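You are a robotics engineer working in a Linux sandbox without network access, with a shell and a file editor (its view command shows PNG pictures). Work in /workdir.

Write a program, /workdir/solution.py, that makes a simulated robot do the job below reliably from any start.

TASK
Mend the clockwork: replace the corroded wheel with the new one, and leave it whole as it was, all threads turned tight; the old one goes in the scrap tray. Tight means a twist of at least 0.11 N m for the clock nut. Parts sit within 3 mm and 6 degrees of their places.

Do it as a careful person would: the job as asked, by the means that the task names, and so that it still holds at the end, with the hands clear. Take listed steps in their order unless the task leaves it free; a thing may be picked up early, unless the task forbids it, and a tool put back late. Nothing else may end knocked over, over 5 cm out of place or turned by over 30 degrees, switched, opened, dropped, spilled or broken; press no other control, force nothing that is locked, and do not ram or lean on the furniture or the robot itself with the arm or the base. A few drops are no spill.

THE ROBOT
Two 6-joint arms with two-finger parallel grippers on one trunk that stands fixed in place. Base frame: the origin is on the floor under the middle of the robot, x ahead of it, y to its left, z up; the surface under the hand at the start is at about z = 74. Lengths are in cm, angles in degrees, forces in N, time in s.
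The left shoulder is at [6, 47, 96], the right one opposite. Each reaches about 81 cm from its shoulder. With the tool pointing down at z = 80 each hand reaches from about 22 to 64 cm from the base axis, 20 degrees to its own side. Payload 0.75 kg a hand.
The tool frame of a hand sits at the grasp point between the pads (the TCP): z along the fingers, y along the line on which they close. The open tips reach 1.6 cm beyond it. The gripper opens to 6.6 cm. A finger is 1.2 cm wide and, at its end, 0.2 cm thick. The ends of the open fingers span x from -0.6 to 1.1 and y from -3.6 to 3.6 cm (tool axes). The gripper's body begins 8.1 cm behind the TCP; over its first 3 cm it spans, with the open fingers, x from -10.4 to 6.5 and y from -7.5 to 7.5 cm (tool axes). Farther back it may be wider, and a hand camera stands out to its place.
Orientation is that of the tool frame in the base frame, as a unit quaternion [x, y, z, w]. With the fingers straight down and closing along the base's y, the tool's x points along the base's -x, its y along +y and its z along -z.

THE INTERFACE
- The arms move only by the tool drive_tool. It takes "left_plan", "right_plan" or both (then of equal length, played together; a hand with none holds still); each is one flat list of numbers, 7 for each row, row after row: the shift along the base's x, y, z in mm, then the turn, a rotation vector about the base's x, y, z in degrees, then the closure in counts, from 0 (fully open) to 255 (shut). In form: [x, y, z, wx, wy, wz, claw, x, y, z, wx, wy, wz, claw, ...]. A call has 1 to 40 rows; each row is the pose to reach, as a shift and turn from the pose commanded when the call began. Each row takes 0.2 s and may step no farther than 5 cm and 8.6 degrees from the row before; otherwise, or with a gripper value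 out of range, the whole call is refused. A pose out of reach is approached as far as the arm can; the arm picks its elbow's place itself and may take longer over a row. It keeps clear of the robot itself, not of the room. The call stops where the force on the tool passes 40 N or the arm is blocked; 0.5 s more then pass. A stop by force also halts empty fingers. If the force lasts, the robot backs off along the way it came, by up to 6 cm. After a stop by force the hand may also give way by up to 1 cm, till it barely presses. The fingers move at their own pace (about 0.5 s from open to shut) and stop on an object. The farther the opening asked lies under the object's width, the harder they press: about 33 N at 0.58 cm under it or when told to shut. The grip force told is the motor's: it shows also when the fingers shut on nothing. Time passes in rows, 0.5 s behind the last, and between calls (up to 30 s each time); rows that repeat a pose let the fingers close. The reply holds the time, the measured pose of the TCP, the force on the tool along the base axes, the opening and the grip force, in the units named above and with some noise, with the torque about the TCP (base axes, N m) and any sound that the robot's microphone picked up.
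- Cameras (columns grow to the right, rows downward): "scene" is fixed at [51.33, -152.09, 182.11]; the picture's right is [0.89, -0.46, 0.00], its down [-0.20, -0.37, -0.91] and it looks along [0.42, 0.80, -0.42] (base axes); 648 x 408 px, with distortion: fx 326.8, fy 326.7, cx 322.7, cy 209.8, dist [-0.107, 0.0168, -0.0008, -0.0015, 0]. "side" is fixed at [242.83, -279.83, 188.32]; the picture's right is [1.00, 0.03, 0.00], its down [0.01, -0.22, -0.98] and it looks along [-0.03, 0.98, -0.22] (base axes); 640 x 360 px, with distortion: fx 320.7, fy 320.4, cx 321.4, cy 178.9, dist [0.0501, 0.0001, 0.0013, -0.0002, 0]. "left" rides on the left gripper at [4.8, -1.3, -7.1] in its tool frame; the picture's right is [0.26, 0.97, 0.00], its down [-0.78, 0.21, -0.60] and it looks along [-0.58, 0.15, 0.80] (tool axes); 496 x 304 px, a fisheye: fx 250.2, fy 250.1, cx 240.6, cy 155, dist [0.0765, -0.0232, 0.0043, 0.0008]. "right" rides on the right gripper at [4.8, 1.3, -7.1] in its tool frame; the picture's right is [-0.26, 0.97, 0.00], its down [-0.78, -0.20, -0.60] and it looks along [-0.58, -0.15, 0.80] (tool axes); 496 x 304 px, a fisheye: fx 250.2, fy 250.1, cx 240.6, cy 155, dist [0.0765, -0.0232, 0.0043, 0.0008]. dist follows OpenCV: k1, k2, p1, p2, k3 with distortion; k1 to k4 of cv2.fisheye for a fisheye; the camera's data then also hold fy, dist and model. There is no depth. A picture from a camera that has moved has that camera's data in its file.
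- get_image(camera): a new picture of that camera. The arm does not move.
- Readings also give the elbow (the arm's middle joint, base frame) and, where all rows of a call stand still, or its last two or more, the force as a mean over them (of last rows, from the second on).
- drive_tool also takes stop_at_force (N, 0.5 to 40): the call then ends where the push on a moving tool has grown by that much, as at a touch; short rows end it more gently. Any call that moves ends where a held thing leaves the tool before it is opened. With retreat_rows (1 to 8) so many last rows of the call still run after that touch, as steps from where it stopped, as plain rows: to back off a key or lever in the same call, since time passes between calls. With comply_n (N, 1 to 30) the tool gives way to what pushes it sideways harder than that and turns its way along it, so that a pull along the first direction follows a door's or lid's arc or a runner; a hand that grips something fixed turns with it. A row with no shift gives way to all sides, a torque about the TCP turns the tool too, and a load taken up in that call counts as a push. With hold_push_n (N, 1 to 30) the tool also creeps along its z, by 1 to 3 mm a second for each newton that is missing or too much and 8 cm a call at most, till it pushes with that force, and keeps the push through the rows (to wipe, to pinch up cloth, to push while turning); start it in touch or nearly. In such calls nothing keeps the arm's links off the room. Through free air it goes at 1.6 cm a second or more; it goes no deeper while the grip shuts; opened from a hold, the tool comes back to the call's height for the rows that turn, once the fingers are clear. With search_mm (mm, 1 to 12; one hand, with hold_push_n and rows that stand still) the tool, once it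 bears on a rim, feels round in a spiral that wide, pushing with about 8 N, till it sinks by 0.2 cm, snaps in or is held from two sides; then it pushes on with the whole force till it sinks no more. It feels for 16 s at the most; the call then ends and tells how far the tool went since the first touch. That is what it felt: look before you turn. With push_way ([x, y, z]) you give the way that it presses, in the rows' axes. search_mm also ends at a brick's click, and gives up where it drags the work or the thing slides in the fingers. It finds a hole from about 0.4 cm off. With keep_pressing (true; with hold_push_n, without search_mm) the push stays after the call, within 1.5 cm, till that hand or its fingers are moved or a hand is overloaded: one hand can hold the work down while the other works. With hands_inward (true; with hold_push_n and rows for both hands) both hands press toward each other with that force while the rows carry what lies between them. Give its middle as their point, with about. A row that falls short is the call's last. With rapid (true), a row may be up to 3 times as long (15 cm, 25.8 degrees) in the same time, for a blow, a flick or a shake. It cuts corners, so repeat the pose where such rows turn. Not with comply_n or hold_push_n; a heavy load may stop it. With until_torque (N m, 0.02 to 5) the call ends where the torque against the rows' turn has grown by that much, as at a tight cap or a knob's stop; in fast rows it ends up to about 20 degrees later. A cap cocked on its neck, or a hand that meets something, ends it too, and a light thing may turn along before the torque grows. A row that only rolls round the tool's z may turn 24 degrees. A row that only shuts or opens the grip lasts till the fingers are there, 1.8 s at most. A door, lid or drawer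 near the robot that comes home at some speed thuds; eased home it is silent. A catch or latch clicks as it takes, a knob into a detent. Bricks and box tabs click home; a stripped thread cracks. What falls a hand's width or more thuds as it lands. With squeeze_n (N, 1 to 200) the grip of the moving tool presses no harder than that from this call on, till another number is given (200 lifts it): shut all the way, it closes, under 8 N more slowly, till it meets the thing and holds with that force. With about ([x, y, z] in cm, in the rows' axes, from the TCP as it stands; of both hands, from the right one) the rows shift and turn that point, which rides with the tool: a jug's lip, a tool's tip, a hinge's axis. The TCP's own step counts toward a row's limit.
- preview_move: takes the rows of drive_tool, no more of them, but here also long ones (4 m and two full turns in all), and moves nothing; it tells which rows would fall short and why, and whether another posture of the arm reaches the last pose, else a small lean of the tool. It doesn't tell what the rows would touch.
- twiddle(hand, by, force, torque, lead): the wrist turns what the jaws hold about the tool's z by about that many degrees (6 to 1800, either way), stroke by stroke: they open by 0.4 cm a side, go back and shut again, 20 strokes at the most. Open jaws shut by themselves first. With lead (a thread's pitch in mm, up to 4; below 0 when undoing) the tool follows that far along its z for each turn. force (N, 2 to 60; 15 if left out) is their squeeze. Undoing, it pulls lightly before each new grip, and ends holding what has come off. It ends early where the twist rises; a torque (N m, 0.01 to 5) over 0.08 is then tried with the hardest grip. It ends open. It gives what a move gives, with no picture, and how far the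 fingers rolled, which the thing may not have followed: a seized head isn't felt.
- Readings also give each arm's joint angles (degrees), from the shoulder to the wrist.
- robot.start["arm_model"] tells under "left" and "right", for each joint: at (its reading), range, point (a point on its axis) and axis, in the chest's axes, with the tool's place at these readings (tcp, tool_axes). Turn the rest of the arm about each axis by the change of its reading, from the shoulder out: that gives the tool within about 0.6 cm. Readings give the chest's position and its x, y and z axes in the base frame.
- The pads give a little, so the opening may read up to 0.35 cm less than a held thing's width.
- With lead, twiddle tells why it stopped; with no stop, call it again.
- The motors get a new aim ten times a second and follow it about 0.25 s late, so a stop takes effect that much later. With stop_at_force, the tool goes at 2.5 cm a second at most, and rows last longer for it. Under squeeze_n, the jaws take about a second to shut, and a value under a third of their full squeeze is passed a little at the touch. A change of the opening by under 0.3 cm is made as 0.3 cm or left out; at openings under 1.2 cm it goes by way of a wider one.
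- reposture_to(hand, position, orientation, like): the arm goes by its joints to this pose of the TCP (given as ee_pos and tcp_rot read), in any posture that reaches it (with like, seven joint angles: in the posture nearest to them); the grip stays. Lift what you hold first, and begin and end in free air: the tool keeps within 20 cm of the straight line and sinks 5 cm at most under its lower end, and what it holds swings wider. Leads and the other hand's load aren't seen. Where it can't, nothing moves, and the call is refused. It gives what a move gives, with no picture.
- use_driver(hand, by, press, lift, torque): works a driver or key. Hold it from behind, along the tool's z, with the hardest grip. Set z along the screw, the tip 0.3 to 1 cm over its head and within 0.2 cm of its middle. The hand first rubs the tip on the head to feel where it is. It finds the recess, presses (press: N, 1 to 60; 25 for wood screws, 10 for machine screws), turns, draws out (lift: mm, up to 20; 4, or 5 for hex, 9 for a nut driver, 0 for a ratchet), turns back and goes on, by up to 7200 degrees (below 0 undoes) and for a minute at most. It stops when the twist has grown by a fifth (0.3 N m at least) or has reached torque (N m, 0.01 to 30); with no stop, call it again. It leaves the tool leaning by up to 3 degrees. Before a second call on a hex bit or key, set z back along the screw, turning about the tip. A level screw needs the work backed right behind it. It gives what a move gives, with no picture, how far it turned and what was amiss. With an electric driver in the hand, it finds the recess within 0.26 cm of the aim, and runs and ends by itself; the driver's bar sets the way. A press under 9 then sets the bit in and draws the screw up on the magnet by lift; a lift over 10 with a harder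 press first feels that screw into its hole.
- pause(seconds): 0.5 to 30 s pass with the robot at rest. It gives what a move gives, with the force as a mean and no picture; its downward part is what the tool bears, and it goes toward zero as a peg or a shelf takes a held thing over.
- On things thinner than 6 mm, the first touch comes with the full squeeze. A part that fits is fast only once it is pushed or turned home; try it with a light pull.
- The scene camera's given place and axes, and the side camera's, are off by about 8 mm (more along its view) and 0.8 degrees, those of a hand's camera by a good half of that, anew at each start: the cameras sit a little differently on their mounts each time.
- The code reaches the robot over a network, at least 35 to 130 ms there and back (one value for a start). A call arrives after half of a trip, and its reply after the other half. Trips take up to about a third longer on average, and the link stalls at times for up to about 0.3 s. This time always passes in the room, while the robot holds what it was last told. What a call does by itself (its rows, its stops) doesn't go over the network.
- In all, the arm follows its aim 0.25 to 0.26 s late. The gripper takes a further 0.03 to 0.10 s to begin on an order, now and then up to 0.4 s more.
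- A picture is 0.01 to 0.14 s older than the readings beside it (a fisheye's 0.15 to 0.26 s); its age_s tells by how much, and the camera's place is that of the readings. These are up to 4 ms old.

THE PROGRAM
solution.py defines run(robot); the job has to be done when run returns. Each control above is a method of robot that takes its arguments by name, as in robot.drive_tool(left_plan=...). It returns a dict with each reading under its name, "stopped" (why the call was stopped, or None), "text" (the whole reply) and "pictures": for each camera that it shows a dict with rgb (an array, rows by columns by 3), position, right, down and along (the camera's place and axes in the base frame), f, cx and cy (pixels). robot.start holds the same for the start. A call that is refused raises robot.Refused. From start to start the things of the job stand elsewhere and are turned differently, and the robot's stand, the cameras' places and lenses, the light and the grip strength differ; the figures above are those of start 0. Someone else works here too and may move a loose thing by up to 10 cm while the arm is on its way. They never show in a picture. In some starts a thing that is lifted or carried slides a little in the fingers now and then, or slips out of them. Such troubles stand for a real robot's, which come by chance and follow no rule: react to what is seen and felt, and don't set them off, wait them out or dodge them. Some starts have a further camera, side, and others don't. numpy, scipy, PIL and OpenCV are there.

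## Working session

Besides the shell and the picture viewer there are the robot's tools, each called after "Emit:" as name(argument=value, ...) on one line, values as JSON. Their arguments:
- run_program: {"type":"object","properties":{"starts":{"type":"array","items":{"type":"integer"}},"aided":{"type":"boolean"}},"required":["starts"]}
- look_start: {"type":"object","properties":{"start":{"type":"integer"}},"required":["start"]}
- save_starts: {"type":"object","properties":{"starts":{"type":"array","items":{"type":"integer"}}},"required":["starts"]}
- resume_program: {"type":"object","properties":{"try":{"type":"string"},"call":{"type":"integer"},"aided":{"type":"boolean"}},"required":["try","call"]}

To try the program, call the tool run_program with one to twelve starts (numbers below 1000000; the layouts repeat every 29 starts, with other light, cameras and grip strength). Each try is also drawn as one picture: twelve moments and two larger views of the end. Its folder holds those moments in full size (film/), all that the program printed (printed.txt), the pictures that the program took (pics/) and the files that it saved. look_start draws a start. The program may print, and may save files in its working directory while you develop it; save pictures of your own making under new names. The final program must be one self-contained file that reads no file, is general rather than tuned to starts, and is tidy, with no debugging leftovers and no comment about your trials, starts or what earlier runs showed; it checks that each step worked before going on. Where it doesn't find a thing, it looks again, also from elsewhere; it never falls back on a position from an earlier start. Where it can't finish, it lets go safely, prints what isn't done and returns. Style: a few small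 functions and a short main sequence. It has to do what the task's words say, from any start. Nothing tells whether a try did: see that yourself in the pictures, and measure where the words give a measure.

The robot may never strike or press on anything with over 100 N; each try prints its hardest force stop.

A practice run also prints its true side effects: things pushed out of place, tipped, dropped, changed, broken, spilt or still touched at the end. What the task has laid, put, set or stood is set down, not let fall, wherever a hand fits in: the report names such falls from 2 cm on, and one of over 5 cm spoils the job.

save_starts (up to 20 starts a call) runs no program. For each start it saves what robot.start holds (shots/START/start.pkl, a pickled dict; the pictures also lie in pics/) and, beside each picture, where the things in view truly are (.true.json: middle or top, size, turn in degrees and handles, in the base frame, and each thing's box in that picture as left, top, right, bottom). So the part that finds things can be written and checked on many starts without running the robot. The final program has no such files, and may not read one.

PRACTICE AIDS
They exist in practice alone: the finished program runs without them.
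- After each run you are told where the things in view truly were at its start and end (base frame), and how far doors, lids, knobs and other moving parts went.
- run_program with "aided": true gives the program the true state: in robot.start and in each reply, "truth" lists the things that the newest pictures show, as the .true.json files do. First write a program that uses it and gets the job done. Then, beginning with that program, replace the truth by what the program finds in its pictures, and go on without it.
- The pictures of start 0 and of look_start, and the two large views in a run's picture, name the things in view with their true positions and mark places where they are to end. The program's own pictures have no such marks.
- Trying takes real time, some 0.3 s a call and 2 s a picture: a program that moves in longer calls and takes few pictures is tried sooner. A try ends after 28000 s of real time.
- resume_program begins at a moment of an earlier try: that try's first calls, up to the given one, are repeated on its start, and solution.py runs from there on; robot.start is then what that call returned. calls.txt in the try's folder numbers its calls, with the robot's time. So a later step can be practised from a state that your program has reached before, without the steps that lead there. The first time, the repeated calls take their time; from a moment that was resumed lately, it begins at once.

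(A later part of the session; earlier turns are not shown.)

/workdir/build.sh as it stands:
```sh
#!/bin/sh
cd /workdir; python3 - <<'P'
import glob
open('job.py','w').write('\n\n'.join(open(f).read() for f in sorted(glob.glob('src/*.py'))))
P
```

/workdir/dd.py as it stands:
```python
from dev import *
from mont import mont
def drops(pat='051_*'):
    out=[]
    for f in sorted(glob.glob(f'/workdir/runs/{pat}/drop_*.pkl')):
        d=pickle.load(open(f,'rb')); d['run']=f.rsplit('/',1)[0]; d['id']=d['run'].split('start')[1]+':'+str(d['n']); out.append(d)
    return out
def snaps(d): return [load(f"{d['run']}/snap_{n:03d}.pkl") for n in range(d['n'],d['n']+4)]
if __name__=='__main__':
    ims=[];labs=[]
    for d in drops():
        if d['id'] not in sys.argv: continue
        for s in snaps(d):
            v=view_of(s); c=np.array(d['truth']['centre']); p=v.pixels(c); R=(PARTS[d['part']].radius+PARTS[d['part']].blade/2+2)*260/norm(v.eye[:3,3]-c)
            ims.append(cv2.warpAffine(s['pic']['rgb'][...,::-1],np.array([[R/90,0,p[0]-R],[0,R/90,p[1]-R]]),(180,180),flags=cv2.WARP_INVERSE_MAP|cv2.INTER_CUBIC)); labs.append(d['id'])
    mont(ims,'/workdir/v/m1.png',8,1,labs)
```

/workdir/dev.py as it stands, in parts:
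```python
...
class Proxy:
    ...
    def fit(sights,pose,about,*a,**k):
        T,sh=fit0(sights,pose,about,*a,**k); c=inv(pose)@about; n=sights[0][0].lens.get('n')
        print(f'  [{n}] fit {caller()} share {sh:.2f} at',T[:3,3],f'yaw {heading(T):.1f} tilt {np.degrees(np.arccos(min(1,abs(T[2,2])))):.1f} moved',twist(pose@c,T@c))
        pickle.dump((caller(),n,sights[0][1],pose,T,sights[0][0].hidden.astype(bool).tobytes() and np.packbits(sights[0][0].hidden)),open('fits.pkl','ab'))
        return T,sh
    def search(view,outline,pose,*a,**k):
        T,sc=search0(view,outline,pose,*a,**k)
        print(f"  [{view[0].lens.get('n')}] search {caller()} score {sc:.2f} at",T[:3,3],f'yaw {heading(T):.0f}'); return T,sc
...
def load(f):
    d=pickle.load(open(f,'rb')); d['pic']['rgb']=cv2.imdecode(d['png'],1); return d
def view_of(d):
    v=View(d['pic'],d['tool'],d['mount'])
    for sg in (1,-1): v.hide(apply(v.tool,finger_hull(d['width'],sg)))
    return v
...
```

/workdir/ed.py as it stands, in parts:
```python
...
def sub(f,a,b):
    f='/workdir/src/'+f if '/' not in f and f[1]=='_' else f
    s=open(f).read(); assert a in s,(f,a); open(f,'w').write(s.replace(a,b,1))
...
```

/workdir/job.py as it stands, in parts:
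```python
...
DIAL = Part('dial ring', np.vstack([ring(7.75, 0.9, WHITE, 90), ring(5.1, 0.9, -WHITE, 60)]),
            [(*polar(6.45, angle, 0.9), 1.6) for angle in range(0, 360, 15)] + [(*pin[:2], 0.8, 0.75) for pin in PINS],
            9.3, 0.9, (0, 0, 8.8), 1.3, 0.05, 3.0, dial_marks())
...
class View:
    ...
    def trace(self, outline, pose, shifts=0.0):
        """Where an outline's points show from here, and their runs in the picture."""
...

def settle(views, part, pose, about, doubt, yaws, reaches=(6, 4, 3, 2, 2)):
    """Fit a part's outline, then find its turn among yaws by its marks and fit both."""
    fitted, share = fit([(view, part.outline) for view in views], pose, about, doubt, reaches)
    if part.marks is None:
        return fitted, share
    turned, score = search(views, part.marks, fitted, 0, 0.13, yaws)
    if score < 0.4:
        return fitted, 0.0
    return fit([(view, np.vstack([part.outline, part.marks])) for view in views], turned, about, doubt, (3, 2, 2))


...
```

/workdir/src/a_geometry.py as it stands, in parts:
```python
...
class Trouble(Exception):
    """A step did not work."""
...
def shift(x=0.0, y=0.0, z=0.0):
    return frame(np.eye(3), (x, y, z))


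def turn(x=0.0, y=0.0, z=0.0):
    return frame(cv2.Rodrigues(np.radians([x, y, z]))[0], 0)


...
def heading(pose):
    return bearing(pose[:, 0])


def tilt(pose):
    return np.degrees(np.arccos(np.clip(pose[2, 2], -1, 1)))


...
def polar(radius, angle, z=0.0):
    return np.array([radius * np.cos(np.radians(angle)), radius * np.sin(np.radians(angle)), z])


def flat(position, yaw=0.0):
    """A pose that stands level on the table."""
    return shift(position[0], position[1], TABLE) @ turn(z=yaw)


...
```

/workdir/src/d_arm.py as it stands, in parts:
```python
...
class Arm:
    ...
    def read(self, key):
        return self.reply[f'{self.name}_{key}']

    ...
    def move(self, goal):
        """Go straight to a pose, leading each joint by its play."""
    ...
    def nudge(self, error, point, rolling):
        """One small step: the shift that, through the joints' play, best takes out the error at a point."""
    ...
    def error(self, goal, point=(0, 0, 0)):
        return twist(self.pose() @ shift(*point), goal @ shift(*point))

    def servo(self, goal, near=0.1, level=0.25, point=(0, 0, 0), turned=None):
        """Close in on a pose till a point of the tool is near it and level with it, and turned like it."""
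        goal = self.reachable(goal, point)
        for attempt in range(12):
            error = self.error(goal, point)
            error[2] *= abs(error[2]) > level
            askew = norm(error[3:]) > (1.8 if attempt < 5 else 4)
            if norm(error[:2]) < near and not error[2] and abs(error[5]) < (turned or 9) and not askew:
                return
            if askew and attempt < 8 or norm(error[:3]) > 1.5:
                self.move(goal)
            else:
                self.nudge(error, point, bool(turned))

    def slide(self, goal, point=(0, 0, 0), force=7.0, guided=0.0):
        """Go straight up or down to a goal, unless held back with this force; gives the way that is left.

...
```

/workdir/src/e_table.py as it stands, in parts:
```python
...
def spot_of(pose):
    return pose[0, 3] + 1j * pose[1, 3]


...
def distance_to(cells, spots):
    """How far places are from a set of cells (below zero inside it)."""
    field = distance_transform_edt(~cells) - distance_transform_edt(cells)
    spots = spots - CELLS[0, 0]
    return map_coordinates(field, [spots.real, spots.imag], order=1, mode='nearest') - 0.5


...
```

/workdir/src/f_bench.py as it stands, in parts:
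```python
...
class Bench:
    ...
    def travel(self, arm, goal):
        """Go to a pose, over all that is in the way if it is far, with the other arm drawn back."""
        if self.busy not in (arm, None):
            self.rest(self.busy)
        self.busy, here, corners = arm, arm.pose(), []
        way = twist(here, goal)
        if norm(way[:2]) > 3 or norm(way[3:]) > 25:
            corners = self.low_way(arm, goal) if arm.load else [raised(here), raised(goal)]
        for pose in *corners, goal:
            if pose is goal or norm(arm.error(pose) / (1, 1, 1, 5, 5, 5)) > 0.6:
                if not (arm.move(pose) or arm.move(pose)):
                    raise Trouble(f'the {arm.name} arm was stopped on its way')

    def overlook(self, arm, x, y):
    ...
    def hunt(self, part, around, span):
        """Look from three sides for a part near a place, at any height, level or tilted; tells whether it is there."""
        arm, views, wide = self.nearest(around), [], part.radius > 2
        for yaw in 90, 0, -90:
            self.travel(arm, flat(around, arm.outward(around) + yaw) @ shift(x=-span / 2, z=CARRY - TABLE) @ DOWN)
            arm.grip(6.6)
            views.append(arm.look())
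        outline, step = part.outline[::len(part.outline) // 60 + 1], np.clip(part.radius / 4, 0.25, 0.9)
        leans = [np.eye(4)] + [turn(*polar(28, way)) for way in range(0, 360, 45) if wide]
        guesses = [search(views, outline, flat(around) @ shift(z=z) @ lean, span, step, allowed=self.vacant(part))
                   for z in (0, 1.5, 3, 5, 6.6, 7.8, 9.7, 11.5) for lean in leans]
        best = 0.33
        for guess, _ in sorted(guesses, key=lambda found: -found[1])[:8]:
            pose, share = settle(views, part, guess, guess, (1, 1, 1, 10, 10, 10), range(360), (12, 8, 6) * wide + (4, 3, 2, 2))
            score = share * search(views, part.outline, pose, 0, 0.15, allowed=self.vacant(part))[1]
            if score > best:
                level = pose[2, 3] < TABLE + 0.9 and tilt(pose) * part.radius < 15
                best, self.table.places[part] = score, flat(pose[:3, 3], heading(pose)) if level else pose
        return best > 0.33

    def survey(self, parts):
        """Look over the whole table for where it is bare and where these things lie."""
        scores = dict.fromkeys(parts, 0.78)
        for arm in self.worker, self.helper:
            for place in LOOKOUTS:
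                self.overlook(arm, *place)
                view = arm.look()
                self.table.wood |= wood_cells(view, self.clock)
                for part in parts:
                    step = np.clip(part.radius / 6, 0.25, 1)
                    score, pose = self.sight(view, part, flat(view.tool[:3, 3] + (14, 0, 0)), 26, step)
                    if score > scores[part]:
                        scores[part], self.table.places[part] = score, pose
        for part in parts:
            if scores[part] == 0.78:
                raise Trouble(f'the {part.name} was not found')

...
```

```bash
cd /workdir && cat dev.py full.py x4.py lg.sh; cat dv.py
```

```text
"""development harness: records pictures, fits, states"""
import re,sys,pickle,glob,time,copy,numpy as np,cv2
import job
from job import *
np.set_printoptions(suppress=True,linewidth=200,precision=2)
class Proxy:
    def __init__(s,robot): s.r=robot; s.start=robot.start; s.n=0; s.truth={}; s.Refused=robot.Refused; s.clock=robot.start['clock']; s.calls=0; s.trace=None; s.told={}; s.last=robot.start; s.note(robot.start)
    def note(s,rep):
        for t in rep.get('truth') or []:
            if 'centre' in t: s.truth[t['name']]=t
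    def __getattr__(s,k):
        f=getattr(s.r,k)
        def g(**kw):
            rep=f(**kw); s.calls+=1; s.clock=rep.get('clock',s.clock)
            pickle.dump((s.calls,k,kw,caller(1),{a:b for a,b in rep.items() if a not in ('pictures','truth','arm_model')},B[0] and [x.slack.copy() for x in B[0].arms]),open('trace.pkl','ab'))
            if k=='get_image': s.truth={}; s.note(rep)
            else:
                s.last=rep
                if s.trace is not None: s.trace.append(rep)
                x=[l for l in rep['text'].split('\n') if not l.startswith(('left_','right_','chest','head','clock','truth')) and 'joints allow' not in l and 'stops so far' not in l]
                if x: print('   >>',k,' | '.join(x)[:500])
            return rep
        return g
P=[None]; B=[None]; Arm.snapped=False; Arm.signs=np.ones(6)
def caller(n=2):
    f=sys._getframe(n); out=[]
    while f and len(out)<3:
        if f.f_code.co_filename.endswith('job.py'): out.append(f.f_code.co_name)
        f=f.f_back
    return '<'.join(out)
def tru(name):
    t=P[0].truth.get(name)
    return t and f"{t['centre']} yaw {t.get('yaw',0)+90:.0f} tilt {t.get('tilt')} z {t.get('foot_top_z')}"
def install():
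    look,fit0,search0,servo0,pic0=Arm.look,job.fit,job.search,Arm.servo,Arm.picture
    def picture(a):
        p=pic0(a); n=P[0].n; P[0].n+=1; p['n']=n
        ok,png=cv2.imencode('.png',p['rgb'])
        d=dict(pic={k:v for k,v in p.items() if k!='rgb'},png=png,cam=a.name,tag=caller(),tool=a.pose(),mount=a.mount,width=a.read('gripper_width'),truth=P[0].truth,angles=a.angles(),reading=a.reading(),t=P[0].clock,
               clock=B[0].clock,dial=getattr(B[0],'dial',None),load=a.load and a.load.name,held=getattr(a,'held',None))
        pickle.dump(d,open(f'snap_{n:03d}.pkl','wb'))
        old=P[0].told
        for k,t in P[0].truth.items():
            x=tru(k)
            if old.get(k)!=x and (k in PARTS or 'clock' in k): print(f'      truth {k} {x}'); old[k]=x
        return p
    def fit(sights,pose,about,*a,**k):
        T,sh=fit0(sights,pose,about,*a,**k); c=inv(pose)@about; n=sights[0][0].lens.get('n')
        print(f'  [{n}] fit {caller()} share {sh:.2f} at',T[:3,3],f'yaw {heading(T):.1f} tilt {np.degrees(np.arccos(min(1,abs(T[2,2])))):.1f} moved',twist(pose@c,T@c))
        pickle.dump((caller(),n,sights[0][1],pose,T,sights[0][0].hidden.astype(bool).tobytes() and np.packbits(sights[0][0].hidden)),open('fits.pkl','ab'))
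        return T,sh
    def search(view,outline,pose,*a,**k):
        T,sc=search0(view,outline,pose,*a,**k)
        print(f"  [{view[0].lens.get('n')}] search {caller()} score {sc:.2f} at",T[:3,3],f'yaw {heading(T):.0f}'); return T,sc
    def servo(a,goal,*r,**k):
        n=P[0].calls; ok=servo0(a,goal,*r,**k); pt=shift(*k.get('point',r[2] if len(r)>2 else (0,0,0)))
        print(f'    servo {caller()} {P[0].calls-n} calls ok {ok} err',twist(a.pose()@pt,goal@pt)); return ok
    slide0,grip0,roll0=Arm.slide,Arm.grip,Arm.roll
    def slide(a,goal,*r,**k):
        n=P[0].calls; P[0].trace=tr=[]; left=slide0(a,goal,*r,**k); P[0].trace=None; pt=shift(*k.get('point',r[0] if r else (0,0,0)))
        print(f'    slide {caller()} {P[0].calls-n} calls left {left:.2f} err',twist(a.pose()@pt,goal@pt),'z/F',' '.join(f"{x[a.name+'_ee_pos'][2]-tr[0][a.name+'_ee_pos'][2]:.2f}/{x[a.name+'_ft_force'][2]:.0f}" for x in tr)); return left
    def grip(a,w,*r,**k):
        o=grip0(a,w,*r,**k)
        if w==0: print(f'    grip {caller()} {o} {a.read("grip_force")} N at',a.pose()[:3,3],'F',a.read('ft_force'))
        return o
    def roll(a,angle,*r,**k):
        o=roll0(a,angle,*r,**k); print(f'    roll {angle:.0f} -> q6 {a.angles()[5]} at',a.pose()[:3,3],'F',a.read('ft_force'),'T',a.read('wrist_torque'),a.read('gripper_width')); return o
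    see0=Bench.see_clock
    def see_clock(b,a):
        v=see0(b,a)
        if a.load: print('  GAP',a.load.name,twist(np.eye(4),inv(b.seat(a,a.load))@a.pose()@a.held),'HELD',twist(DOWN,inv(a.held)))
        return v
    Bench.see_clock=see_clock
    hunt0,hh0=Bench.hunt,Mender.locate
    def hunt(b,part,*a):
        with contextlib.redirect_stdout(None): ok=hunt0(b,part,*a)
        p=b.table.places[part]; print(f'  [{P[0].n-3}] HUNT',part.name,ok,p[:3,3],f'yaw {heading(p):.0f} tilt {tilt(p):.0f} truth',tru(part.name)); return ok
    def hh(b,a,part,*r):
        h=hh0(b,a,part,*r); print('  HOLD',a.name,part.name,f'cost {h.cost:.1f} turned {h.turned} usual {h.usual} tilt {tilt(h.tool@DOWN):.0f}'); return h
    Bench.hunt,Mender.locate=hunt,hh
    Arm.picture,job.fit,job.search,Arm.servo,Arm.slide,Arm.grip,Arm.roll=picture,fit,search,servo,slide,grip,roll
def save(b,name):
    a=b.arms[0]; 
    for x in b.arms: x.robot=None
    reps=[x.reply for x in b.arms]
    for x in b.arms: x.reply={k:v for k,v in x.reply.items() if k!='pictures'}
    key=f"{P[0].last['clock']}_{P[0].last['left_ee_pos']}_{P[0].last['right_ee_pos']}".replace(' ','')
    pickle.dump((name,key,b),open(f'state_{name}.pkl','wb'))
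    for x in b.arms: x.robot=P[0]
    print(f'=== STATE {name} t={P[0].last["clock"]} calls {P[0].calls}')
def begin(robot):
    install(); P[0]=p=Proxy(robot)
    if 'arm_model' in robot.start and robot.start['clock']==0:
        B[0]=Mender(p); return B[0],None
    s=robot.start; key=f"{s['clock']}_{s['left_ee_pos']}_{s['right_ee_pos']}".replace(' ','')
    for f in sorted(glob.glob('/workdir/runs/*/state_*.pkl'))[::-1]:
        try: name,k,b=pickle.load(open(f,'rb'))
        except Exception: continue
        nums=lambda t:np.array(re.findall(r'-?[0-9.]+',t),float)
        if abs(nums(k)-nums(key)).max()<0.9:
            print('resumed',f)
            for x in b.arms: x.robot=p; x.reply=s
            B[0]=b; return b,name
    raise RuntimeError('no state '+key)
def load(f):
    d=pickle.load(open(f,'rb')); d['pic']['rgb']=cv2.imdecode(d['png'],1); return d
def view_of(d):
    v=View(d['pic'],d['tool'],d['mount'])
    for sg in (1,-1): v.hide(apply(v.tool,finger_hull(d['width'],sg)))
    return v
PARTS={p.name:p for p in vars(job).values() if isinstance(p,Part)}
def part_named(n): return PARTS[n]
Part.__reduce__=lambda s:(part_named,(s.name,))

import contextlib,traceback
def staged(robot,stages,until=None):
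    """runs the named stages from the resumed one on, logging to log.txt"""
    t0=time.time()
    with open('log.txt','w',buffering=1) as f, contextlib.redirect_stdout(f):
        b,name=begin(robot); names=[n for n,_ in stages]; done=name; err=''
        try:
            for n,fn in stages[names.index(name)+1 if name else 0:]:
                fn(b); save(b,n); done=n
                if n==until: break
        except Exception as e:
            traceback.print_exc(file=f); err=repr(e)
            try:
                a=b.busy or b.worker; a.picture(); a.load=None; a.move(a.reachable(raised(a.pose()))); a.picture()
            except Exception: pass
    print('done',done,err,'calls',P[0].calls,'pics',P[0].n,'real',round(time.time()-t0))
import sys; sys.path.insert(0,'/workdir')
from dev import *
nm=lambda p:p.name.replace(' ','_')
S=[('arms',lambda b:b.measure_arms()),('plan',lambda b:b.plan())]
S+=[('off_'+nm(p),lambda b,p=p:b.attempt(b.lay_aside,p)) for p in FRONT]
S+=[('scrap',lambda b:b.attempt(b.scrap)),('wheel',lambda b:b.attempt(b.fit_wheel))]
S+=[('on_'+nm(p),lambda b,p=p:b.attempt(b.put_back,p)) for p in (HOUR_WHEEL,DIAL)]
S+=[('set_hour',lambda b:b.attempt(b.fit_hour_hand))]
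S+=[('on_'+nm(p),lambda b,p=p:b.attempt(b.put_back,p)) for p in (MINUTE_HAND,)]
S+=[('tight',lambda b:b.attempt(b.fit_nut)),('set_minute',lambda b:b.set_minute_hand()),('rest',lambda b:b.withdraw())]
def run(robot): staged(robot,S)
import sys; sys.path.insert(0,'/workdir')
from dev import *
import full
# whole job, but each part is let fall once over the clock
travel0=Bench.travel; done=set(); R=[]
def travel(b,arm,goal):
    if not R and arm.load: R.append(np.random.default_rng(int(b.clock[0,3]*1000))); R.append({p:R[0].integers(2) for p in FRONT}|{OLD_WHEEL:0,NEW_WHEEL:1})
    part=arm.load; c=b.clock[:2,3]
    if part and part not in done:
        a,z=(norm((p@arm.held)[:2,3]-c) for p in (arm.pose(),goal))
        if (a<6 and z>14,a>14 and z<6)[R[1][part]]:
            done.add(part); far=R[0].uniform(max(min(a,z),3.5*(part.radius<2)),15 if part is DIAL else 12.5)
            for pose in b.low_way(arm,goal):
                here=arm.pose(); d,d0=(norm((p@arm.held)[:2,3]-c) for p in (pose,here))
                if (d-far)*(d0-far)<0:
                    t=twist(here,pose)*(far-d0)/(d-d0); arm.move(frame((turn(*t[3:])@here)[:3,:3],here[:3,3]+t[:3])); break
                arm.move(pose)
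            fell=arm.pose()@arm.held; arm.load=None; arm.grip(part.width+0.4,5); print('DROP',part.name,apply(inv(b.clock),fell[:3,3]))
            b.fell=(part,fell); save(b,'drop_'+part.name.replace(' ','_'))
            raise Lost(part,fell)
    return travel0(b,arm,goal)
Bench.travel=travel
def run(robot): staged(robot,full.S)
#!/bin/sh
# lg.sh RUN [from-state] [to-state]
f=$(ls -d runs/$(printf %03d $(expr ${1%%_*} + 0))_start${1#*_} 2>/dev/null || ls -d runs/$(printf %03d $(expr $1 + 0))_* | head -1)
if [ -n "$2" ]; then sed -n "/STATE $2/,/STATE ${3:-zzzz}/p" $f/log.txt; else cat $f/log.txt; fi | sed -E 's/<[a-z_<]*//; s/ +/ /g; s/\[ /[/g; s/ ok None//; s/ \]/]/g' | cut -c1-${W:-200} | grep -v "^ File\|\^\^"
"""dv.py RUN cols scale n...  draws the fits of those pictures (n or n:k for k-th fit)"""
import sys,pickle,glob
from dev import *
from mont import mont
def fits(run):
    out=[]
    try:
        with open(f'{run}/fits.pkl','rb') as f:
            while True: out.append(pickle.load(f))
    except (EOFError,FileNotFoundError): pass
    return out
def draw(v,outline,T,im,sc,col=(0,0,255),hid=None):
    _,px,_=v.trace(outline,T)
    ok=v.shows(px) if hid is None else ~hid[np.clip(px[:,1].round().astype(int),0,303),np.clip(px[:,0].round().astype(int),0,495)]
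    for p,o in zip(px,ok):
        if o: cv2.circle(im,tuple(int(x) for x in ((p+.5)*sc-.5)*16),int(10+3*sc),col,-1,cv2.LINE_AA,4)
def runof(r): return r if '/' in r else (glob.glob(f'/workdir/runs/{int(r.split("_")[0]):03d}_start{r.split("_")[1]}') if '_' in r else glob.glob(f'/workdir/runs/{int(r):03d}_*'))[0]
if __name__=='__main__':
    run=runof(sys.argv[1]); cols=int(sys.argv[2]); sc=float(sys.argv[3]); F=fits(run); ims=[]; labs=[]; crop='c' in sys.argv; plain='p' in sys.argv
    for a in sys.argv[4:]:
        if a in 'cp': continue
        for n in (range(int(a.split('-')[0]),int(a.split('-')[1])+1) if '-' in a else [int(a)]):
            d=load(f'{run}/snap_{n:03d}.pkl'); v=view_of(d); im=cv2.resize(d['pic']['rgb'][...,::-1],None,fx=sc,fy=sc,interpolation=cv2.INTER_CUBIC)
            last={}
            for f in F:
                if f[1]==n and 'mount' not in f[0]: last[f[0]]=f
            if not plain:
              for f,col in zip(last.values(),((0,0,255),(255,0,255),(0,255,0),(255,255,0))): draw(v,f[2],f[4],im,sc,col,np.unpackbits(f[5]).reshape(304,496)>0)
            if crop: im=im[:int(220*sc),int(130*sc):int(350*sc)]
            ims.append(im); labs.append(f"{n} {d['tag'].split('<',1)[-1]}")
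    mont(ims,'/workdir/v/m1.png',cols,1,labs)
```

```bash
cd /workdir && cat t12.py | head -60; grep -n "HUNT\|DROP" runs/052_start65/log.txt | head -30; ls runs/052_start65 | grep state
```

```text
from dd import *
def hunt(b,views,part,around):
    step=np.clip(part.radius/4,0.25,0.9); wide=part.radius>2
    outline=part.outline[::1+len(part.outline)//60]
    tilts=[np.eye(4)]+[turn(*polar(28,way)) for way in range(0,360,45) if wide]
    allowed=None if part is DIAL else lambda pts: b.headroom(pts,min(0.6*part.radius,1.5),part)>-0.7
    found=[search(views,outline,flat(around)@shift(z=z)@t,14,step,allowed=allowed) for z in (0,1.5,3,5,6.6,7.8,9.7) for t in tilts]
    found=sorted(found,key=lambda r:-r[1])[:8 if wide else 3]
    out=[]
    for pose,s0 in found:
        p,sh=settle(views,part,pose,pose,(1,1,1,10,10,10),np.arange(0,360,1),(12,8,6,4,3,2,2) if wide else (4,3,2,2))
        out.append((p,sh,search(views,part.outline,p,0,0.15)[1],s0))
    return sorted(out,key=lambda r:-r[1]*r[2])
for d in drops():
    if len(sys.argv)>1 and d['id'] not in sys.argv: continue
    b=pickle.load(open(d['run']+'/state_plan.pkl','rb'))[2]; b.clock=d['clock']; b.fitted=d['fitted']; b.table.places=d['places']
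    S=snaps(d); views=[view_of(s) for s in S]; part=PARTS[d['part']]; t0=time.time()
    R=hunt(b,[views[0],views[1],views[3]],part,d['fell'][:3,3]); p=R[0][0]; t=d['truth']
    off=np.array(S[0]['truth'].get('clock movement',{'centre':b.clock[:3,3]})['centre'])-b.clock[:3,3]; off[2]=0
    c=apply(p,({'minute hand':3.3,'hour hand':2.37,'dial ring':0.66}.get(part.name,0),0,part.height/2))
    print(d['id'],part.name[:8].ljust(8),'z %4.1f tilt %3d/%3.0f'%(t['centre'][2]-74,t['tilt'],np.degrees(np.arccos(p[2,2]))),'err',(c+off-t['centre']).round(1),'yaw %.0f'%wrap(heading(p)-t['yaw']-90) if part.marks is not None else '','%.2f %.2f %.2f'%R[0][1:],'%.0fs'%(time.time()-t0))
127:DROP minute hand [13.18 16.07  4.38]
129:  [27] HUNT minute hand True [49.63 29.08 74.  ] yaw -15 tilt 0 truth [52.5, 28.1, 74.5] yaw -15 tilt 0 z [74.0, 75.0]
130:  [30] HUNT minute hand True [49.62 29.07 74.  ] yaw -14 tilt 0 truth [52.5, 28.1, 74.5] yaw -15 tilt 0 z [74.0, 75.0]
174:DROP dial ring [-2.04 12.86 11.69]
176:  [39] HUNT dial ring False [38.15 17.64 85.64] yaw 40 tilt 2 truth [37.6, 19.8, 78.3] yaw 40 tilt 29 z [73.6, 83.0]
177:  [42] HUNT dial ring False [38.15 17.64 85.64] yaw 40 tilt 2 truth [37.6, 19.8, 78.3] yaw 40 tilt 29 z [73.6, 83.0]
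178:  [45] HUNT dial ring False [38.15 17.64 85.64] yaw 40 tilt 2 truth [37.6, 19.8, 78.3] yaw 40 tilt 29 z [73.6, 83.0]
179:  [48] HUNT dial ring True [37.59 19.18 77.9 ] yaw 38 tilt 28 truth [37.6, 19.8, 78.3] yaw 40 tilt 29 z [73.6, 83.0]
180:  [51] HUNT dial ring False [37.59 19.18 77.9 ] yaw 38 tilt 28 truth [37.6, 19.8, 78.3] yaw 40 tilt 29 z [73.6, 83.0]
181:  [54] HUNT dial ring False [37.59 19.18 77.9 ] yaw 38 tilt 28 truth [37.6, 19.8, 78.3] yaw 40 tilt 29 z [73.6, 83.0]
state_arms.pkl
state_drop_dial_ring.pkl
state_drop_minute_hand.pkl
state_off_clock_nut.pkl
state_off_hour_hand.pkl
state_off_minute_hand.pkl
state_plan.pkl
```

```bash
cd /workdir && cat > t14.py <<'E'
from dev import *
run='runs/052_start65'
b=pickle.load(open(run+'/state_drop_dial_ring.pkl','rb'))[2]; part=DIAL
for n0 in (39,42,45,48,51):
    S=[load(f'{run}/snap_{n:03d}.pkl') for n in range(n0,n0+3)]; views=[view_of(s) for s in S]
    around=np.array([38.15,17.64,0]); wide=True; span=14
    outline, step = part.outline[::len(part.outline) // 60 + 1], np.clip(part.radius / 4, 0.25, 0.9)
    leans = [np.eye(4)] + [turn(*polar(28, way)) for way in range(0, 360, 45) if wide]
    guesses = [search(views, outline, flat(around) @ shift(z=z) @ lean, span, step) for z in (0, 1.5, 3, 5, 6.6, 7.8, 9.7, 11.5) for lean in leans]
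    print(n0)
    for guess,s0 in sorted(guesses, key=lambda f: -f[1])[:4]:
        p,sh=fit([(v,part.outline) for v in views],guess,guess,(1,1,1,10,10,10),(12,8,6,4,3,2,2))
        r=[search(vs,part.marks,p,0,0.13,range(360)) for vs in [views]+[[v] for v in views]]
        print('  s0 %.2f'%s0,p[:3,3],'tilt %.0f share %.2f'%(tilt(p),sh),'m %.2f'%search(views,part.outline,p,0,.15)[1],[(round(heading(a)),round(s,2)) for a,s in r])
E
python3 t14.py
```

```text
39
  s0 0.96 [37.51 19.05 78.16] tilt 27 share 0.42 m 0.81 [(163, np.float64(0.21)), (162, np.float64(0.11)), (39, np.float64(0.57)), (161, np.float64(0.22))]
  s0 0.93 [37.52 19.05 78.15] tilt 27 share 0.41 m 0.81 [(163, np.float64(0.21)), (162, np.float64(0.11)), (39, np.float64(0.57)), (161, np.float64(0.22))]
  s0 0.92 [37.52 19.05 78.16] tilt 27 share 0.42 m 0.81 [(163, np.float64(0.22)), (161, np.float64(0.11)), (38, np.float64(0.54)), (161, np.float64(0.22))]
  s0 0.79 [37.52 19.05 78.16] tilt 27 share 0.42 m 0.81 [(163, np.float64(0.22)), (162, np.float64(0.11)), (39, np.float64(0.57)), (161, np.float64(0.22))]
42
  s0 0.64 [37.62 18.74 78.35] tilt 29 share 0.55 m 0.64 [(161, np.float64(0.21)), (-53, np.float64(0.17)), (160, np.float64(0.18)), (161, np.float64(0.3))]
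  s0 0.53 [37.62 18.75 78.34] tilt 29 share 0.54 m 0.64 [(161, np.float64(0.21)), (-53, np.float64(0.16)), (160, np.float64(0.18)), (161, np.float64(0.3))]
  s0 0.51 [48.74  7.45 80.65] tilt 4 share 0.17 m 0.20 [(-70, np.float64(0.08)), (46, np.float64(0.24)), (136, np.float64(0.16)), (130, np.float64(0.16))]
  s0 0.49 [49.7   7.61 79.51] tilt 3 share 0.21 m 0.22 [(-107, np.float64(0.13)), (-107, np.float64(0.14)), (-106, np.float64(0.23)), (172, np.float64(0.22))]
45
  s0 0.90 [37.06 18.87 78.19] tilt 29 share 0.47 m 0.83 [(39, np.float64(0.24)), (40, np.float64(0.15)), (40, np.float64(0.36)), (166, np.float64(0.39))]
  s0 0.81 [37.05 18.87 78.19] tilt 29 share 0.47 m 0.83 [(39, np.float64(0.24)), (40, np.float64(0.15)), (41, np.float64(0.35)), (166, np.float64(0.39))]
  s0 0.61 [37.43 19.02 78.  ] tilt 27 share 0.50 m 0.81 [(39, np.float64(0.35)), (41, np.float64(0.14)), (39, np.float64(0.62)), (162, np.float64(0.34))]
  s0 0.60 [37.05 18.87 78.19] tilt 29 share 0.47 m 0.83 [(39, np.float64(0.24)), (40, np.float64(0.15)), (41, np.float64(0.35)), (166, np.float64(0.39))]
48
  s0 0.83 [37.77 19.5  78.15] tilt 29 share 0.54 m 0.83 [(38, np.float64(0.36)), (-71, np.float64(0.25)), (38, np.float64(0.5)), (38, np.float64(0.42))]
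  s0 0.81 [37.77 19.5  78.17] tilt 29 share 0.54 m 0.84 [(37, np.float64(0.36)), (-70, np.float64(0.25)), (37, np.float64(0.49)), (37, np.float64(0.44))]
  s0 0.78 [37.77 19.5  78.16] tilt 29 share 0.54 m 0.83 [(37, np.float64(0.36)), (-70, np.float64(0.25)), (37, np.float64(0.49)), (37, np.float64(0.44))]
  s0 0.71 [37.77 19.5  78.16] tilt 29 share 0.54 m 0.83 [(38, np.float64(0.36)), (-71, np.float64(0.25)), (38, np.float64(0.49)), (38, np.float64(0.42))]
51
  s0 1.00 [37.31 19.24 78.54] tilt 30 share 0.51 m 0.84 [(38, np.float64(0.3)), (38, np.float64(0.13)), (38, np.float64(0.48)), (39, np.float64(0.42))]
  s0 0.97 [37.32 19.24 78.55] tilt 30 share 0.51 m 0.84 [(38, np.float64(0.29)), (-74, np.float64(0.14)), (37, np.float64(0.51)), (38, np.float64(0.39))]
  s0 0.94 [37.31 19.23 78.53] tilt 30 share 0.50 m 0.85 [(39, np.float64(0.3)), (38, np.float64(0.13)), (38, np.float64(0.48)), (39, np.float64(0.42))]
  s0 0.87 [37.45 19.27 78.31] tilt 29 share 0.51 m 0.86 [(37, np.float64(0.32)), (38, np.float64(0.17)), (37, np.float64(0.63)), (163, np.float64(0.4))]
```

```bash
cd /workdir && grep -h ">> " runs/04[5-9]_*/log.txt runs/05[0-2]_*/log.txt | sed -E 's/[0-9]+(\.[0-9]+)?/N/g' | cut -c1-170 | sort | uniq -c | sort -rn | head -40
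```

```text
     65    >> drive_tool right hand out of reach, approached as far as the arm can: row N (row N: the arm is stretched; short by N cm and N degrees)
     30    >> drive_tool left hand out of reach, approached as far as the arm can: row N (row N: joint N at its end (N is at the shoulder); short by N cm and N degrees)
     28    >> drive_tool heard: pop
     24    >> drive_tool left hand out of reach, approached as far as the arm can: row N (row N: the arm is stretched; short by N cm and N degrees)
     19    >> drive_tool stopped in row N (right hand): the force on the tool passed its limit at N N (the readings are from after the stop); the commanded pose is now the measur
     13    >> drive_tool stopped in row N (right hand): the torque grew by the amount asked; the commanded pose is now the measured one
     12    >> drive_tool stopped in row N (left hand): the torque grew by the amount asked; the commanded pose is now the measured one
     12    >> drive_tool heard: snap
     10    >> drive_tool the right tool went since the first touch: [N, -N, -N] | stopped in row N (right hand): it sank and bears again, or is held from two sides; the commanded
      7    >> drive_tool the left tool went since the first touch: [-N, N, -N] | stopped in row N (left hand): it sank and bears again, or is held from two sides; the commanded p
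      6    >> drive_tool the right tool went since the first touch: [-N, -N, -N] | stopped in row N (right hand): it sank and bears again, or is held from two sides; the commande
      6    >> drive_tool stopped in row N (right hand): the held thing left the tool; the commanded pose is now the measured one
      5    >> drive_tool the left tool went since the first touch: [N, N, -N] | stopped in row N (left hand): it sank and bears again, or is held from two sides; the commanded po
      4    >> drive_tool the right tool went since the first touch: [-N, N, -N] | stopped in row N (right hand): it sank and bears again, or is held from two sides; the commanded
      4    >> drive_tool stopped in row N (left hand): the force on the tool passed its limit at N N (the readings are from after the stop); the commanded pose is now the measure
      3    >> drive_tool the right tool went since the first touch: [N, N, -N] | stopped in row N (right hand): it sank and bears again, or is held from two sides; the commanded 
      2    >> drive_tool the left tool went since the first touch: [N, -N, -N] | stopped in row N (left hand): it sank and bears again, or is held from two sides; the commanded p
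      2    >> drive_tool stopped in row N (left hand): the held thing left the tool; the commanded pose is now the measured one
      2    >> drive_tool right hand out of reach, approached as far as the arm can: row N (row N: joint N at its end (N is at the shoulder); short by N cm and N degrees)
      2    >> drive_tool heard: thud
      1    >> drive_tool the right tool went since the first touch: [N, -N, -N] | heard: snap | stopped in row N (right hand): it sank and bears again, or is held from two sides;
      1    >> drive_tool the right tool went since the first touch: [N, -N, -N]
      1    >> drive_tool the right tool went since the first touch: [-N, N, -N]
      1    >> drive_tool the right tool went since the first touch: [-N, -N, -N]
      1    >> drive_tool the left tool went since the first touch: [N, N, -N]
      1    >> drive_tool the left tool went since the first touch: [N, -N, -N]
      1    >> drive_tool the left tool went since the first touch: [-N, N, -N] | heard: snap | stopped in row N (left hand): it sank and bears again, or is held from two sides; t
      1    >> drive_tool the left tool went since the first touch: [-N, -N, -N]
      1    >> drive_tool heard: thud | stopped in row N (right hand): the held thing left the tool; the commanded pose is now the measured one
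```

```bash
cd /workdir && grep -c "passed its limit" runs/04[5-9]_*/log.txt runs/05[0-2]_*/log.txt | grep -v ":0"; cat > an8.py <<'E'
import pickle,glob,sys
for f in sorted(sum([glob.glob(f'runs/{r}_*/trace.pkl') for r in sys.argv[1:]],[])):
    with open(f,'rb') as h:
        try:
            while True:
                n,k,kw,who,rep,_=pickle.load(h)
                if rep.get('stopped') and ('passed its limit' in rep['text'] or 'blocked' in rep['text'] or 'left the tool' in rep['text']):
                    arm='left' if 'left_plan' in kw else 'right'
                    print(f[5:-10],n,who,arm,rep[arm+'_ee_pos'],rep[arm+'_ft_force'],rep[arm+'_gripper_width'],rep['stopped'][:90])
        except EOFError: pass
E
python3 an8.py 045 046 047 048 049 050 051 052
```

```text
runs/051_start59/log.txt:18
runs/051_start60/log.txt:4
runs/052_start63/log.txt:1
048_start15 406 drive<slide<lift_off right [35.81, 4.39, 85.76] [-3.8, -6.6, -0.7] 0.0 stopped in row 1 (right hand): the held thing left the tool; the commanded pose is now the
048_start17 643 drive<nudge<ease left [40.16, 11.15, 91.07] [-0.5, 0.3, 0.9] 0.0 stopped in row 1 (left hand): the held thing left the tool; the commanded pose is now the 
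048_start2 447 drive<move<travel right [41.44, -18.15, 95.76] [-0.2, 0.2, -0.6] 0.0 stopped in row 7 (right hand): the held thing left the tool; the commanded pose is now the
050_start45 164 drive<move right [43.44, -1.96, 91.77] [-0.7, -1.8, -1.6] 0.0 stopped in row 2 (right hand): the held thing left the tool; the commanded pose is now the
050_start48 465 drive<move<pick left [40.44, 31.53, 81.27] [-0.6, 0.9, 0.6] 0.0 stopped in row 4 (left hand): the held thing left the tool; the commanded pose is now the 
050_start48 769 drive<move<pick right [40.52, -27.69, 80.77] [1.2, -0.7, -2.3] 0.0 stopped in row 4 (right hand): the held thing left the tool; the commanded pose is now the
050_start55 873 drive<roll<stroke right [47.29, -6.39, 90.05] [0.3, 0.7, 0.4] 0.0 stopped in row 17 (right hand): the held thing left the tool; the commanded pose is now th
050_start55 1016 drive<roll<stroke right [46.35, -5.6, 88.72] [2.2, 2.5, 0.8] 0.0 stopped in row 5 (right hand): the held thing left the tool; the commanded pose is now the
050_start55 1052 drive<roll<stroke right [46.84, -6.37, 89.71] [1.6, 1.9, -0.5] 0.0 stopped in row 12 (right hand): the held thing left the tool; the commanded pose is now th
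051_start59 413 drive<move<servo right [38.52, -0.36, 85.28] [1.0, 1.8, 4.6] 3.01 stopped in row 3 (right hand): the force on the tool passed its limit at 40 N (the reading
051_start59 420 drive<nudge<servo right [38.44, -0.51, 85.32] [0.2, -2.1, 4.5] 2.98 stopped in row 1 (right hand): the force on the tool passed its limit at 46 N (the reading
051_start59 424 drive<move<servo right [38.56, -0.29, 85.28] [3.0, 4.0, 4.8] 3.01 stopped in row 3 (right hand): the force on the tool passed its limit at 40 N (the reading
051_start59 427 drive<move<servo right [38.56, -0.21, 85.28] [2.5, 3.4, 5.0] 3.01 stopped in row 3 (right hand): the force on the tool passed its limit at 43 N (the reading
051_start59 430 drive<move<servo right [38.56, -0.19, 85.28] [1.7, 2.8, 5.8] 3.01 stopped in row 3 (right hand): the force on the tool passed its limit at 41 N (the reading
051_start59 433 drive<move<servo right [38.58, -0.14, 85.27] [2.1, 1.5, 5.9] 3.01 stopped in row 3 (right hand): the force on the tool passed its limit at 43 N (the reading
051_start59 446 drive<nudge<servo right [38.47, -0.41, 85.38] [0.6, 0.5, 5.0] 3.04 stopped in row 1 (right hand): the force on the tool passed its limit at 43 N (the reading
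051_start59 452 drive<nudge<servo right [38.39, -0.47, 85.43] [-3.5, -3.5, 2.3] 3.01 stopped in row 1 (right hand): the force on the tool passed its limit at 50 N (the reading
051_start59 456 drive<move<servo right [38.59, -0.2, 85.36] [2.4, 3.7, 3.5] 3.04 stopped in row 3 (right hand): the force on the tool passed its limit at 40 N (the reading
051_start59 459 drive<move<servo right [38.58, -0.14, 85.35] [1.2, 3.9, 4.7] 3.04 stopped in row 3 (right hand): the force on the tool passed its limit at 44 N (the reading
051_start59 462 drive<move<servo right [38.58, -0.11, 85.33] [1.3, 3.3, 5.1] 3.04 stopped in row 3 (right hand): the force on the tool passed its limit at 42 N (the reading
051_start59 465 drive<move<servo right [38.57, -0.09, 85.32] [2.0, 1.9, 5.3] 3.04 stopped in row 3 (right hand): the force on the tool passed its limit at 42 N (the reading
051_start59 479 drive<nudge<servo right [38.64, -0.67, 85.48] [-1.4, -1.7, 3.4] 2.98 stopped in row 1 (right hand): the force on the tool passed its limit at 48 N (the reading
051_start59 484 drive<nudge<servo right [38.71, -0.65, 85.55] [0.9, 0.7, -0.4] 3.01 stopped in row 1 (right hand): the force on the tool passed its limit at 50 N (the reading
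051_start59 488 drive<move<servo right [38.82, -0.4, 85.47] [4.2, 4.7, 4.8] 3.04 stopped in row 3 (right hand): the force on the tool passed its limit at 42 N (the reading
051_start59 491 drive<move<servo right [38.87, -0.38, 85.48] [2.7, 3.6, 4.4] 3.04 stopped in row 3 (right hand): the force on the tool passed its limit at 45 N (the reading
051_start59 494 drive<move<servo right [38.9, -0.33, 85.47] [3.4, 5.5, 4.5] 3.04 stopped in row 3 (right hand): the force on the tool passed its limit at 45 N (the reading
051_start59 497 drive<move<servo right [38.93, -0.3, 85.46] [2.0, 4.6, 4.0] 3.04 stopped in row 3 (right hand): the force on the tool passed its limit at 46 N (the reading
051_start60 420 drive<move<servo left [46.47, 11.42, 84.25] [2.1, -2.2, 5.4] 3.07 stopped in row 3 (left hand): the force on the tool passed its limit at 40 N (the readings
051_start60 424 drive<nudge<servo left [46.42, 11.37, 84.28] [-1.5, 1.3, 5.9] 3.04 stopped in row 1 (left hand): the force on the tool passed its limit at 49 N (the readings
051_start60 427 drive<nudge<servo left [46.41, 11.32, 84.4] [-0.8, -0.3, 6.1] 3.04 stopped in row 1 (left hand): the force on the tool passed its limit at 46 N (the readings
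051_start60 430 drive<nudge<servo left [46.37, 11.3, 84.53] [-3.4, 2.1, 3.5] 3.0 stopped in row 1 (left hand): the force on the tool passed its limit at 54 N (the readings
052_start63 251 drive<move<travel right [67.62, -37.96, 81.42] [8.6, 1.6, -1.5] 6.6 stopped in row 7 (right hand): the force on the tool passed its limit at 40 N (the reading
```

```bash
cd /workdir && cp -r src old/src_053 && cat > /tmp/e.py <<'E'
import sys; sys.path.insert(0,'/workdir')
from ed import *
sub('c_vision','def settle(views, part, pose, about, doubt, yaws, reaches=(6, 4, 3, 2, 2)):','def settle(views, part, pose, about, doubt, yaws, reaches=(6, 4, 3, 2, 2), least=0.4):')
sub('c_vision','    if score < 0.4:\n','    if score < least:\n')
sub('f_bench','''        best = 0.33
        for guess, _ in sorted(guesses, key=lambda found: -found[1])[:8]:
            pose, share = settle(views, part, guess, guess, (1, 1, 1, 10, 10, 10), range(360), (12, 8, 6) * wide + (4, 3, 2, 2))
''','''        best = least = 0.18 if part is DIAL else 0.35
        for guess, _ in sorted(guesses, key=lambda found: -found[1])[:8]:
            pose, share = settle(views, part, guess, guess, (1, 1, 1, 10, 10, 10), range(360),
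                                 (12, 8, 6) * wide + (4, 3, 2, 2), least)
''')
sub('f_bench','        return best > 0.33','        return best > least')
sub('f_bench','''                    if score > scores[part]:
''','''                    on_table = distance_to(self.table.wood, np.array([spot_of(pose)]))[0] < 2 * part.radius - 1.5
                    if score > scores[part] and on_table:
''')
sub('f_bench','''            if pose is goal or norm(arm.error(pose) / (1, 1, 1, 5, 5, 5)) > 0.6:
                if not (arm.move(pose) or arm.move(pose)):
                    raise Trouble(f'the {arm.name} arm was stopped on its way')
''','''            if (pose is goal or norm(arm.error(pose) / (1, 1, 1, 5, 5, 5)) > 0.6) and not arm.move(pose):
                raise Trouble(f'the {arm.name} arm was stopped on its way')
''')
sub('d_arm','''                self.nudge(error, point, bool(turned))
''','''                self.nudge(error, point, bool(turned))
            if self.reply['stopped']:
                return
''')
E
cat ed.py; python3 /tmp/e.py && ./build.sh && cp full.py solution.py && python3 -c "import job"
```

```text
import re
def sub(f,a,b):
    f='/workdir/src/'+f if '/' not in f and f[1]=='_' else f
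    s=open(f).read(); assert a in s,(f,a); open(f,'w').write(s.replace(a,b,1))
def redef(f,name,new):
    """replace a method or function"""
    f='/workdir/src/'+f; s=open(f).read()
    m=re.search(r'^( *)def '+name+r'\(.*?(?=^\1(?:def |class |@)|^\S|\Z)',s,re.S|re.M); assert m,name
    tail=re.search(r'\n*$',m.group(0)).group(0)
    open(f,'w').write(s[:m.start()]+(new.strip('\n')+tail if new else '')+s[m.end():])Traceback (most recent call last):
  File "/tmp/e.py", line 3, in <module>
    sub('c_vision','def settle(views, part, pose, about, doubt, yaws, reaches=(6, 4, 3, 2, 2)):','def settle(views, part, pose, about, doubt, yaws, reaches=(6, 4, 3, 2, 2), least=0.4):')
    ~~~^^^^^^^^^^^^^^^^^^^^^^^^^^^^^^^^^^^^^^^^^^^^^^^^^^^^^^^^^^^^^^^^^^^^^^^^^^^^^^^^^^^^^^^^^^^^^^^^^^^^^^^^^^^^^^^^^^^^^^^^^^^^^^^^^^^^^^^^^^^^^^^^^^^^^^^^^^^^^^^^^^^^^^^^^^^^^^^^^^^
  File "/workdir/ed.py", line 4, in sub
    s=open(f).read(); assert a in s,(f,a); open(f,'w').write(s.replace(a,b,1))
      ~~~~^^^
FileNotFoundError: [Errno 2] No such file or directory: '/workdir/src/c_vision'
```

```bash
cd /workdir && cat > ed.py <<'E'
import re
def path(f):
    if '/' not in f and f[1]=='_': f='/workdir/src/'+f
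    return f if f.endswith('.py') else f+'.py'
def sub(f,a,b):
    f=path(f); s=open(f).read(); assert a in s,(f,a); open(f,'w').write(s.replace(a,b,1))
def redef(f,name,new):
    """replace a method or function"""
    f=path(f); s=open(f).read()
    m=re.search(r'^( *)def '+name+r'\(.*?(?=^\1(?:def |class |@)|^\S|\Z)',s,re.S|re.M); assert m,name
    tail=re.search(r'\n*$',m.group(0)).group(0)
    open(f,'w').write(s[:m.start()]+(new.strip('\n')+tail if new else '')+s[m.end():])
E
python3 /tmp/e.py && ./build.sh && cp full.py solution.py && python3 -c "import job"; df -h /workdir | tail -1; du -sh runs
```

```text
/dev/vda        252G  3.5G   78G   5% /
1.9G	runs
```

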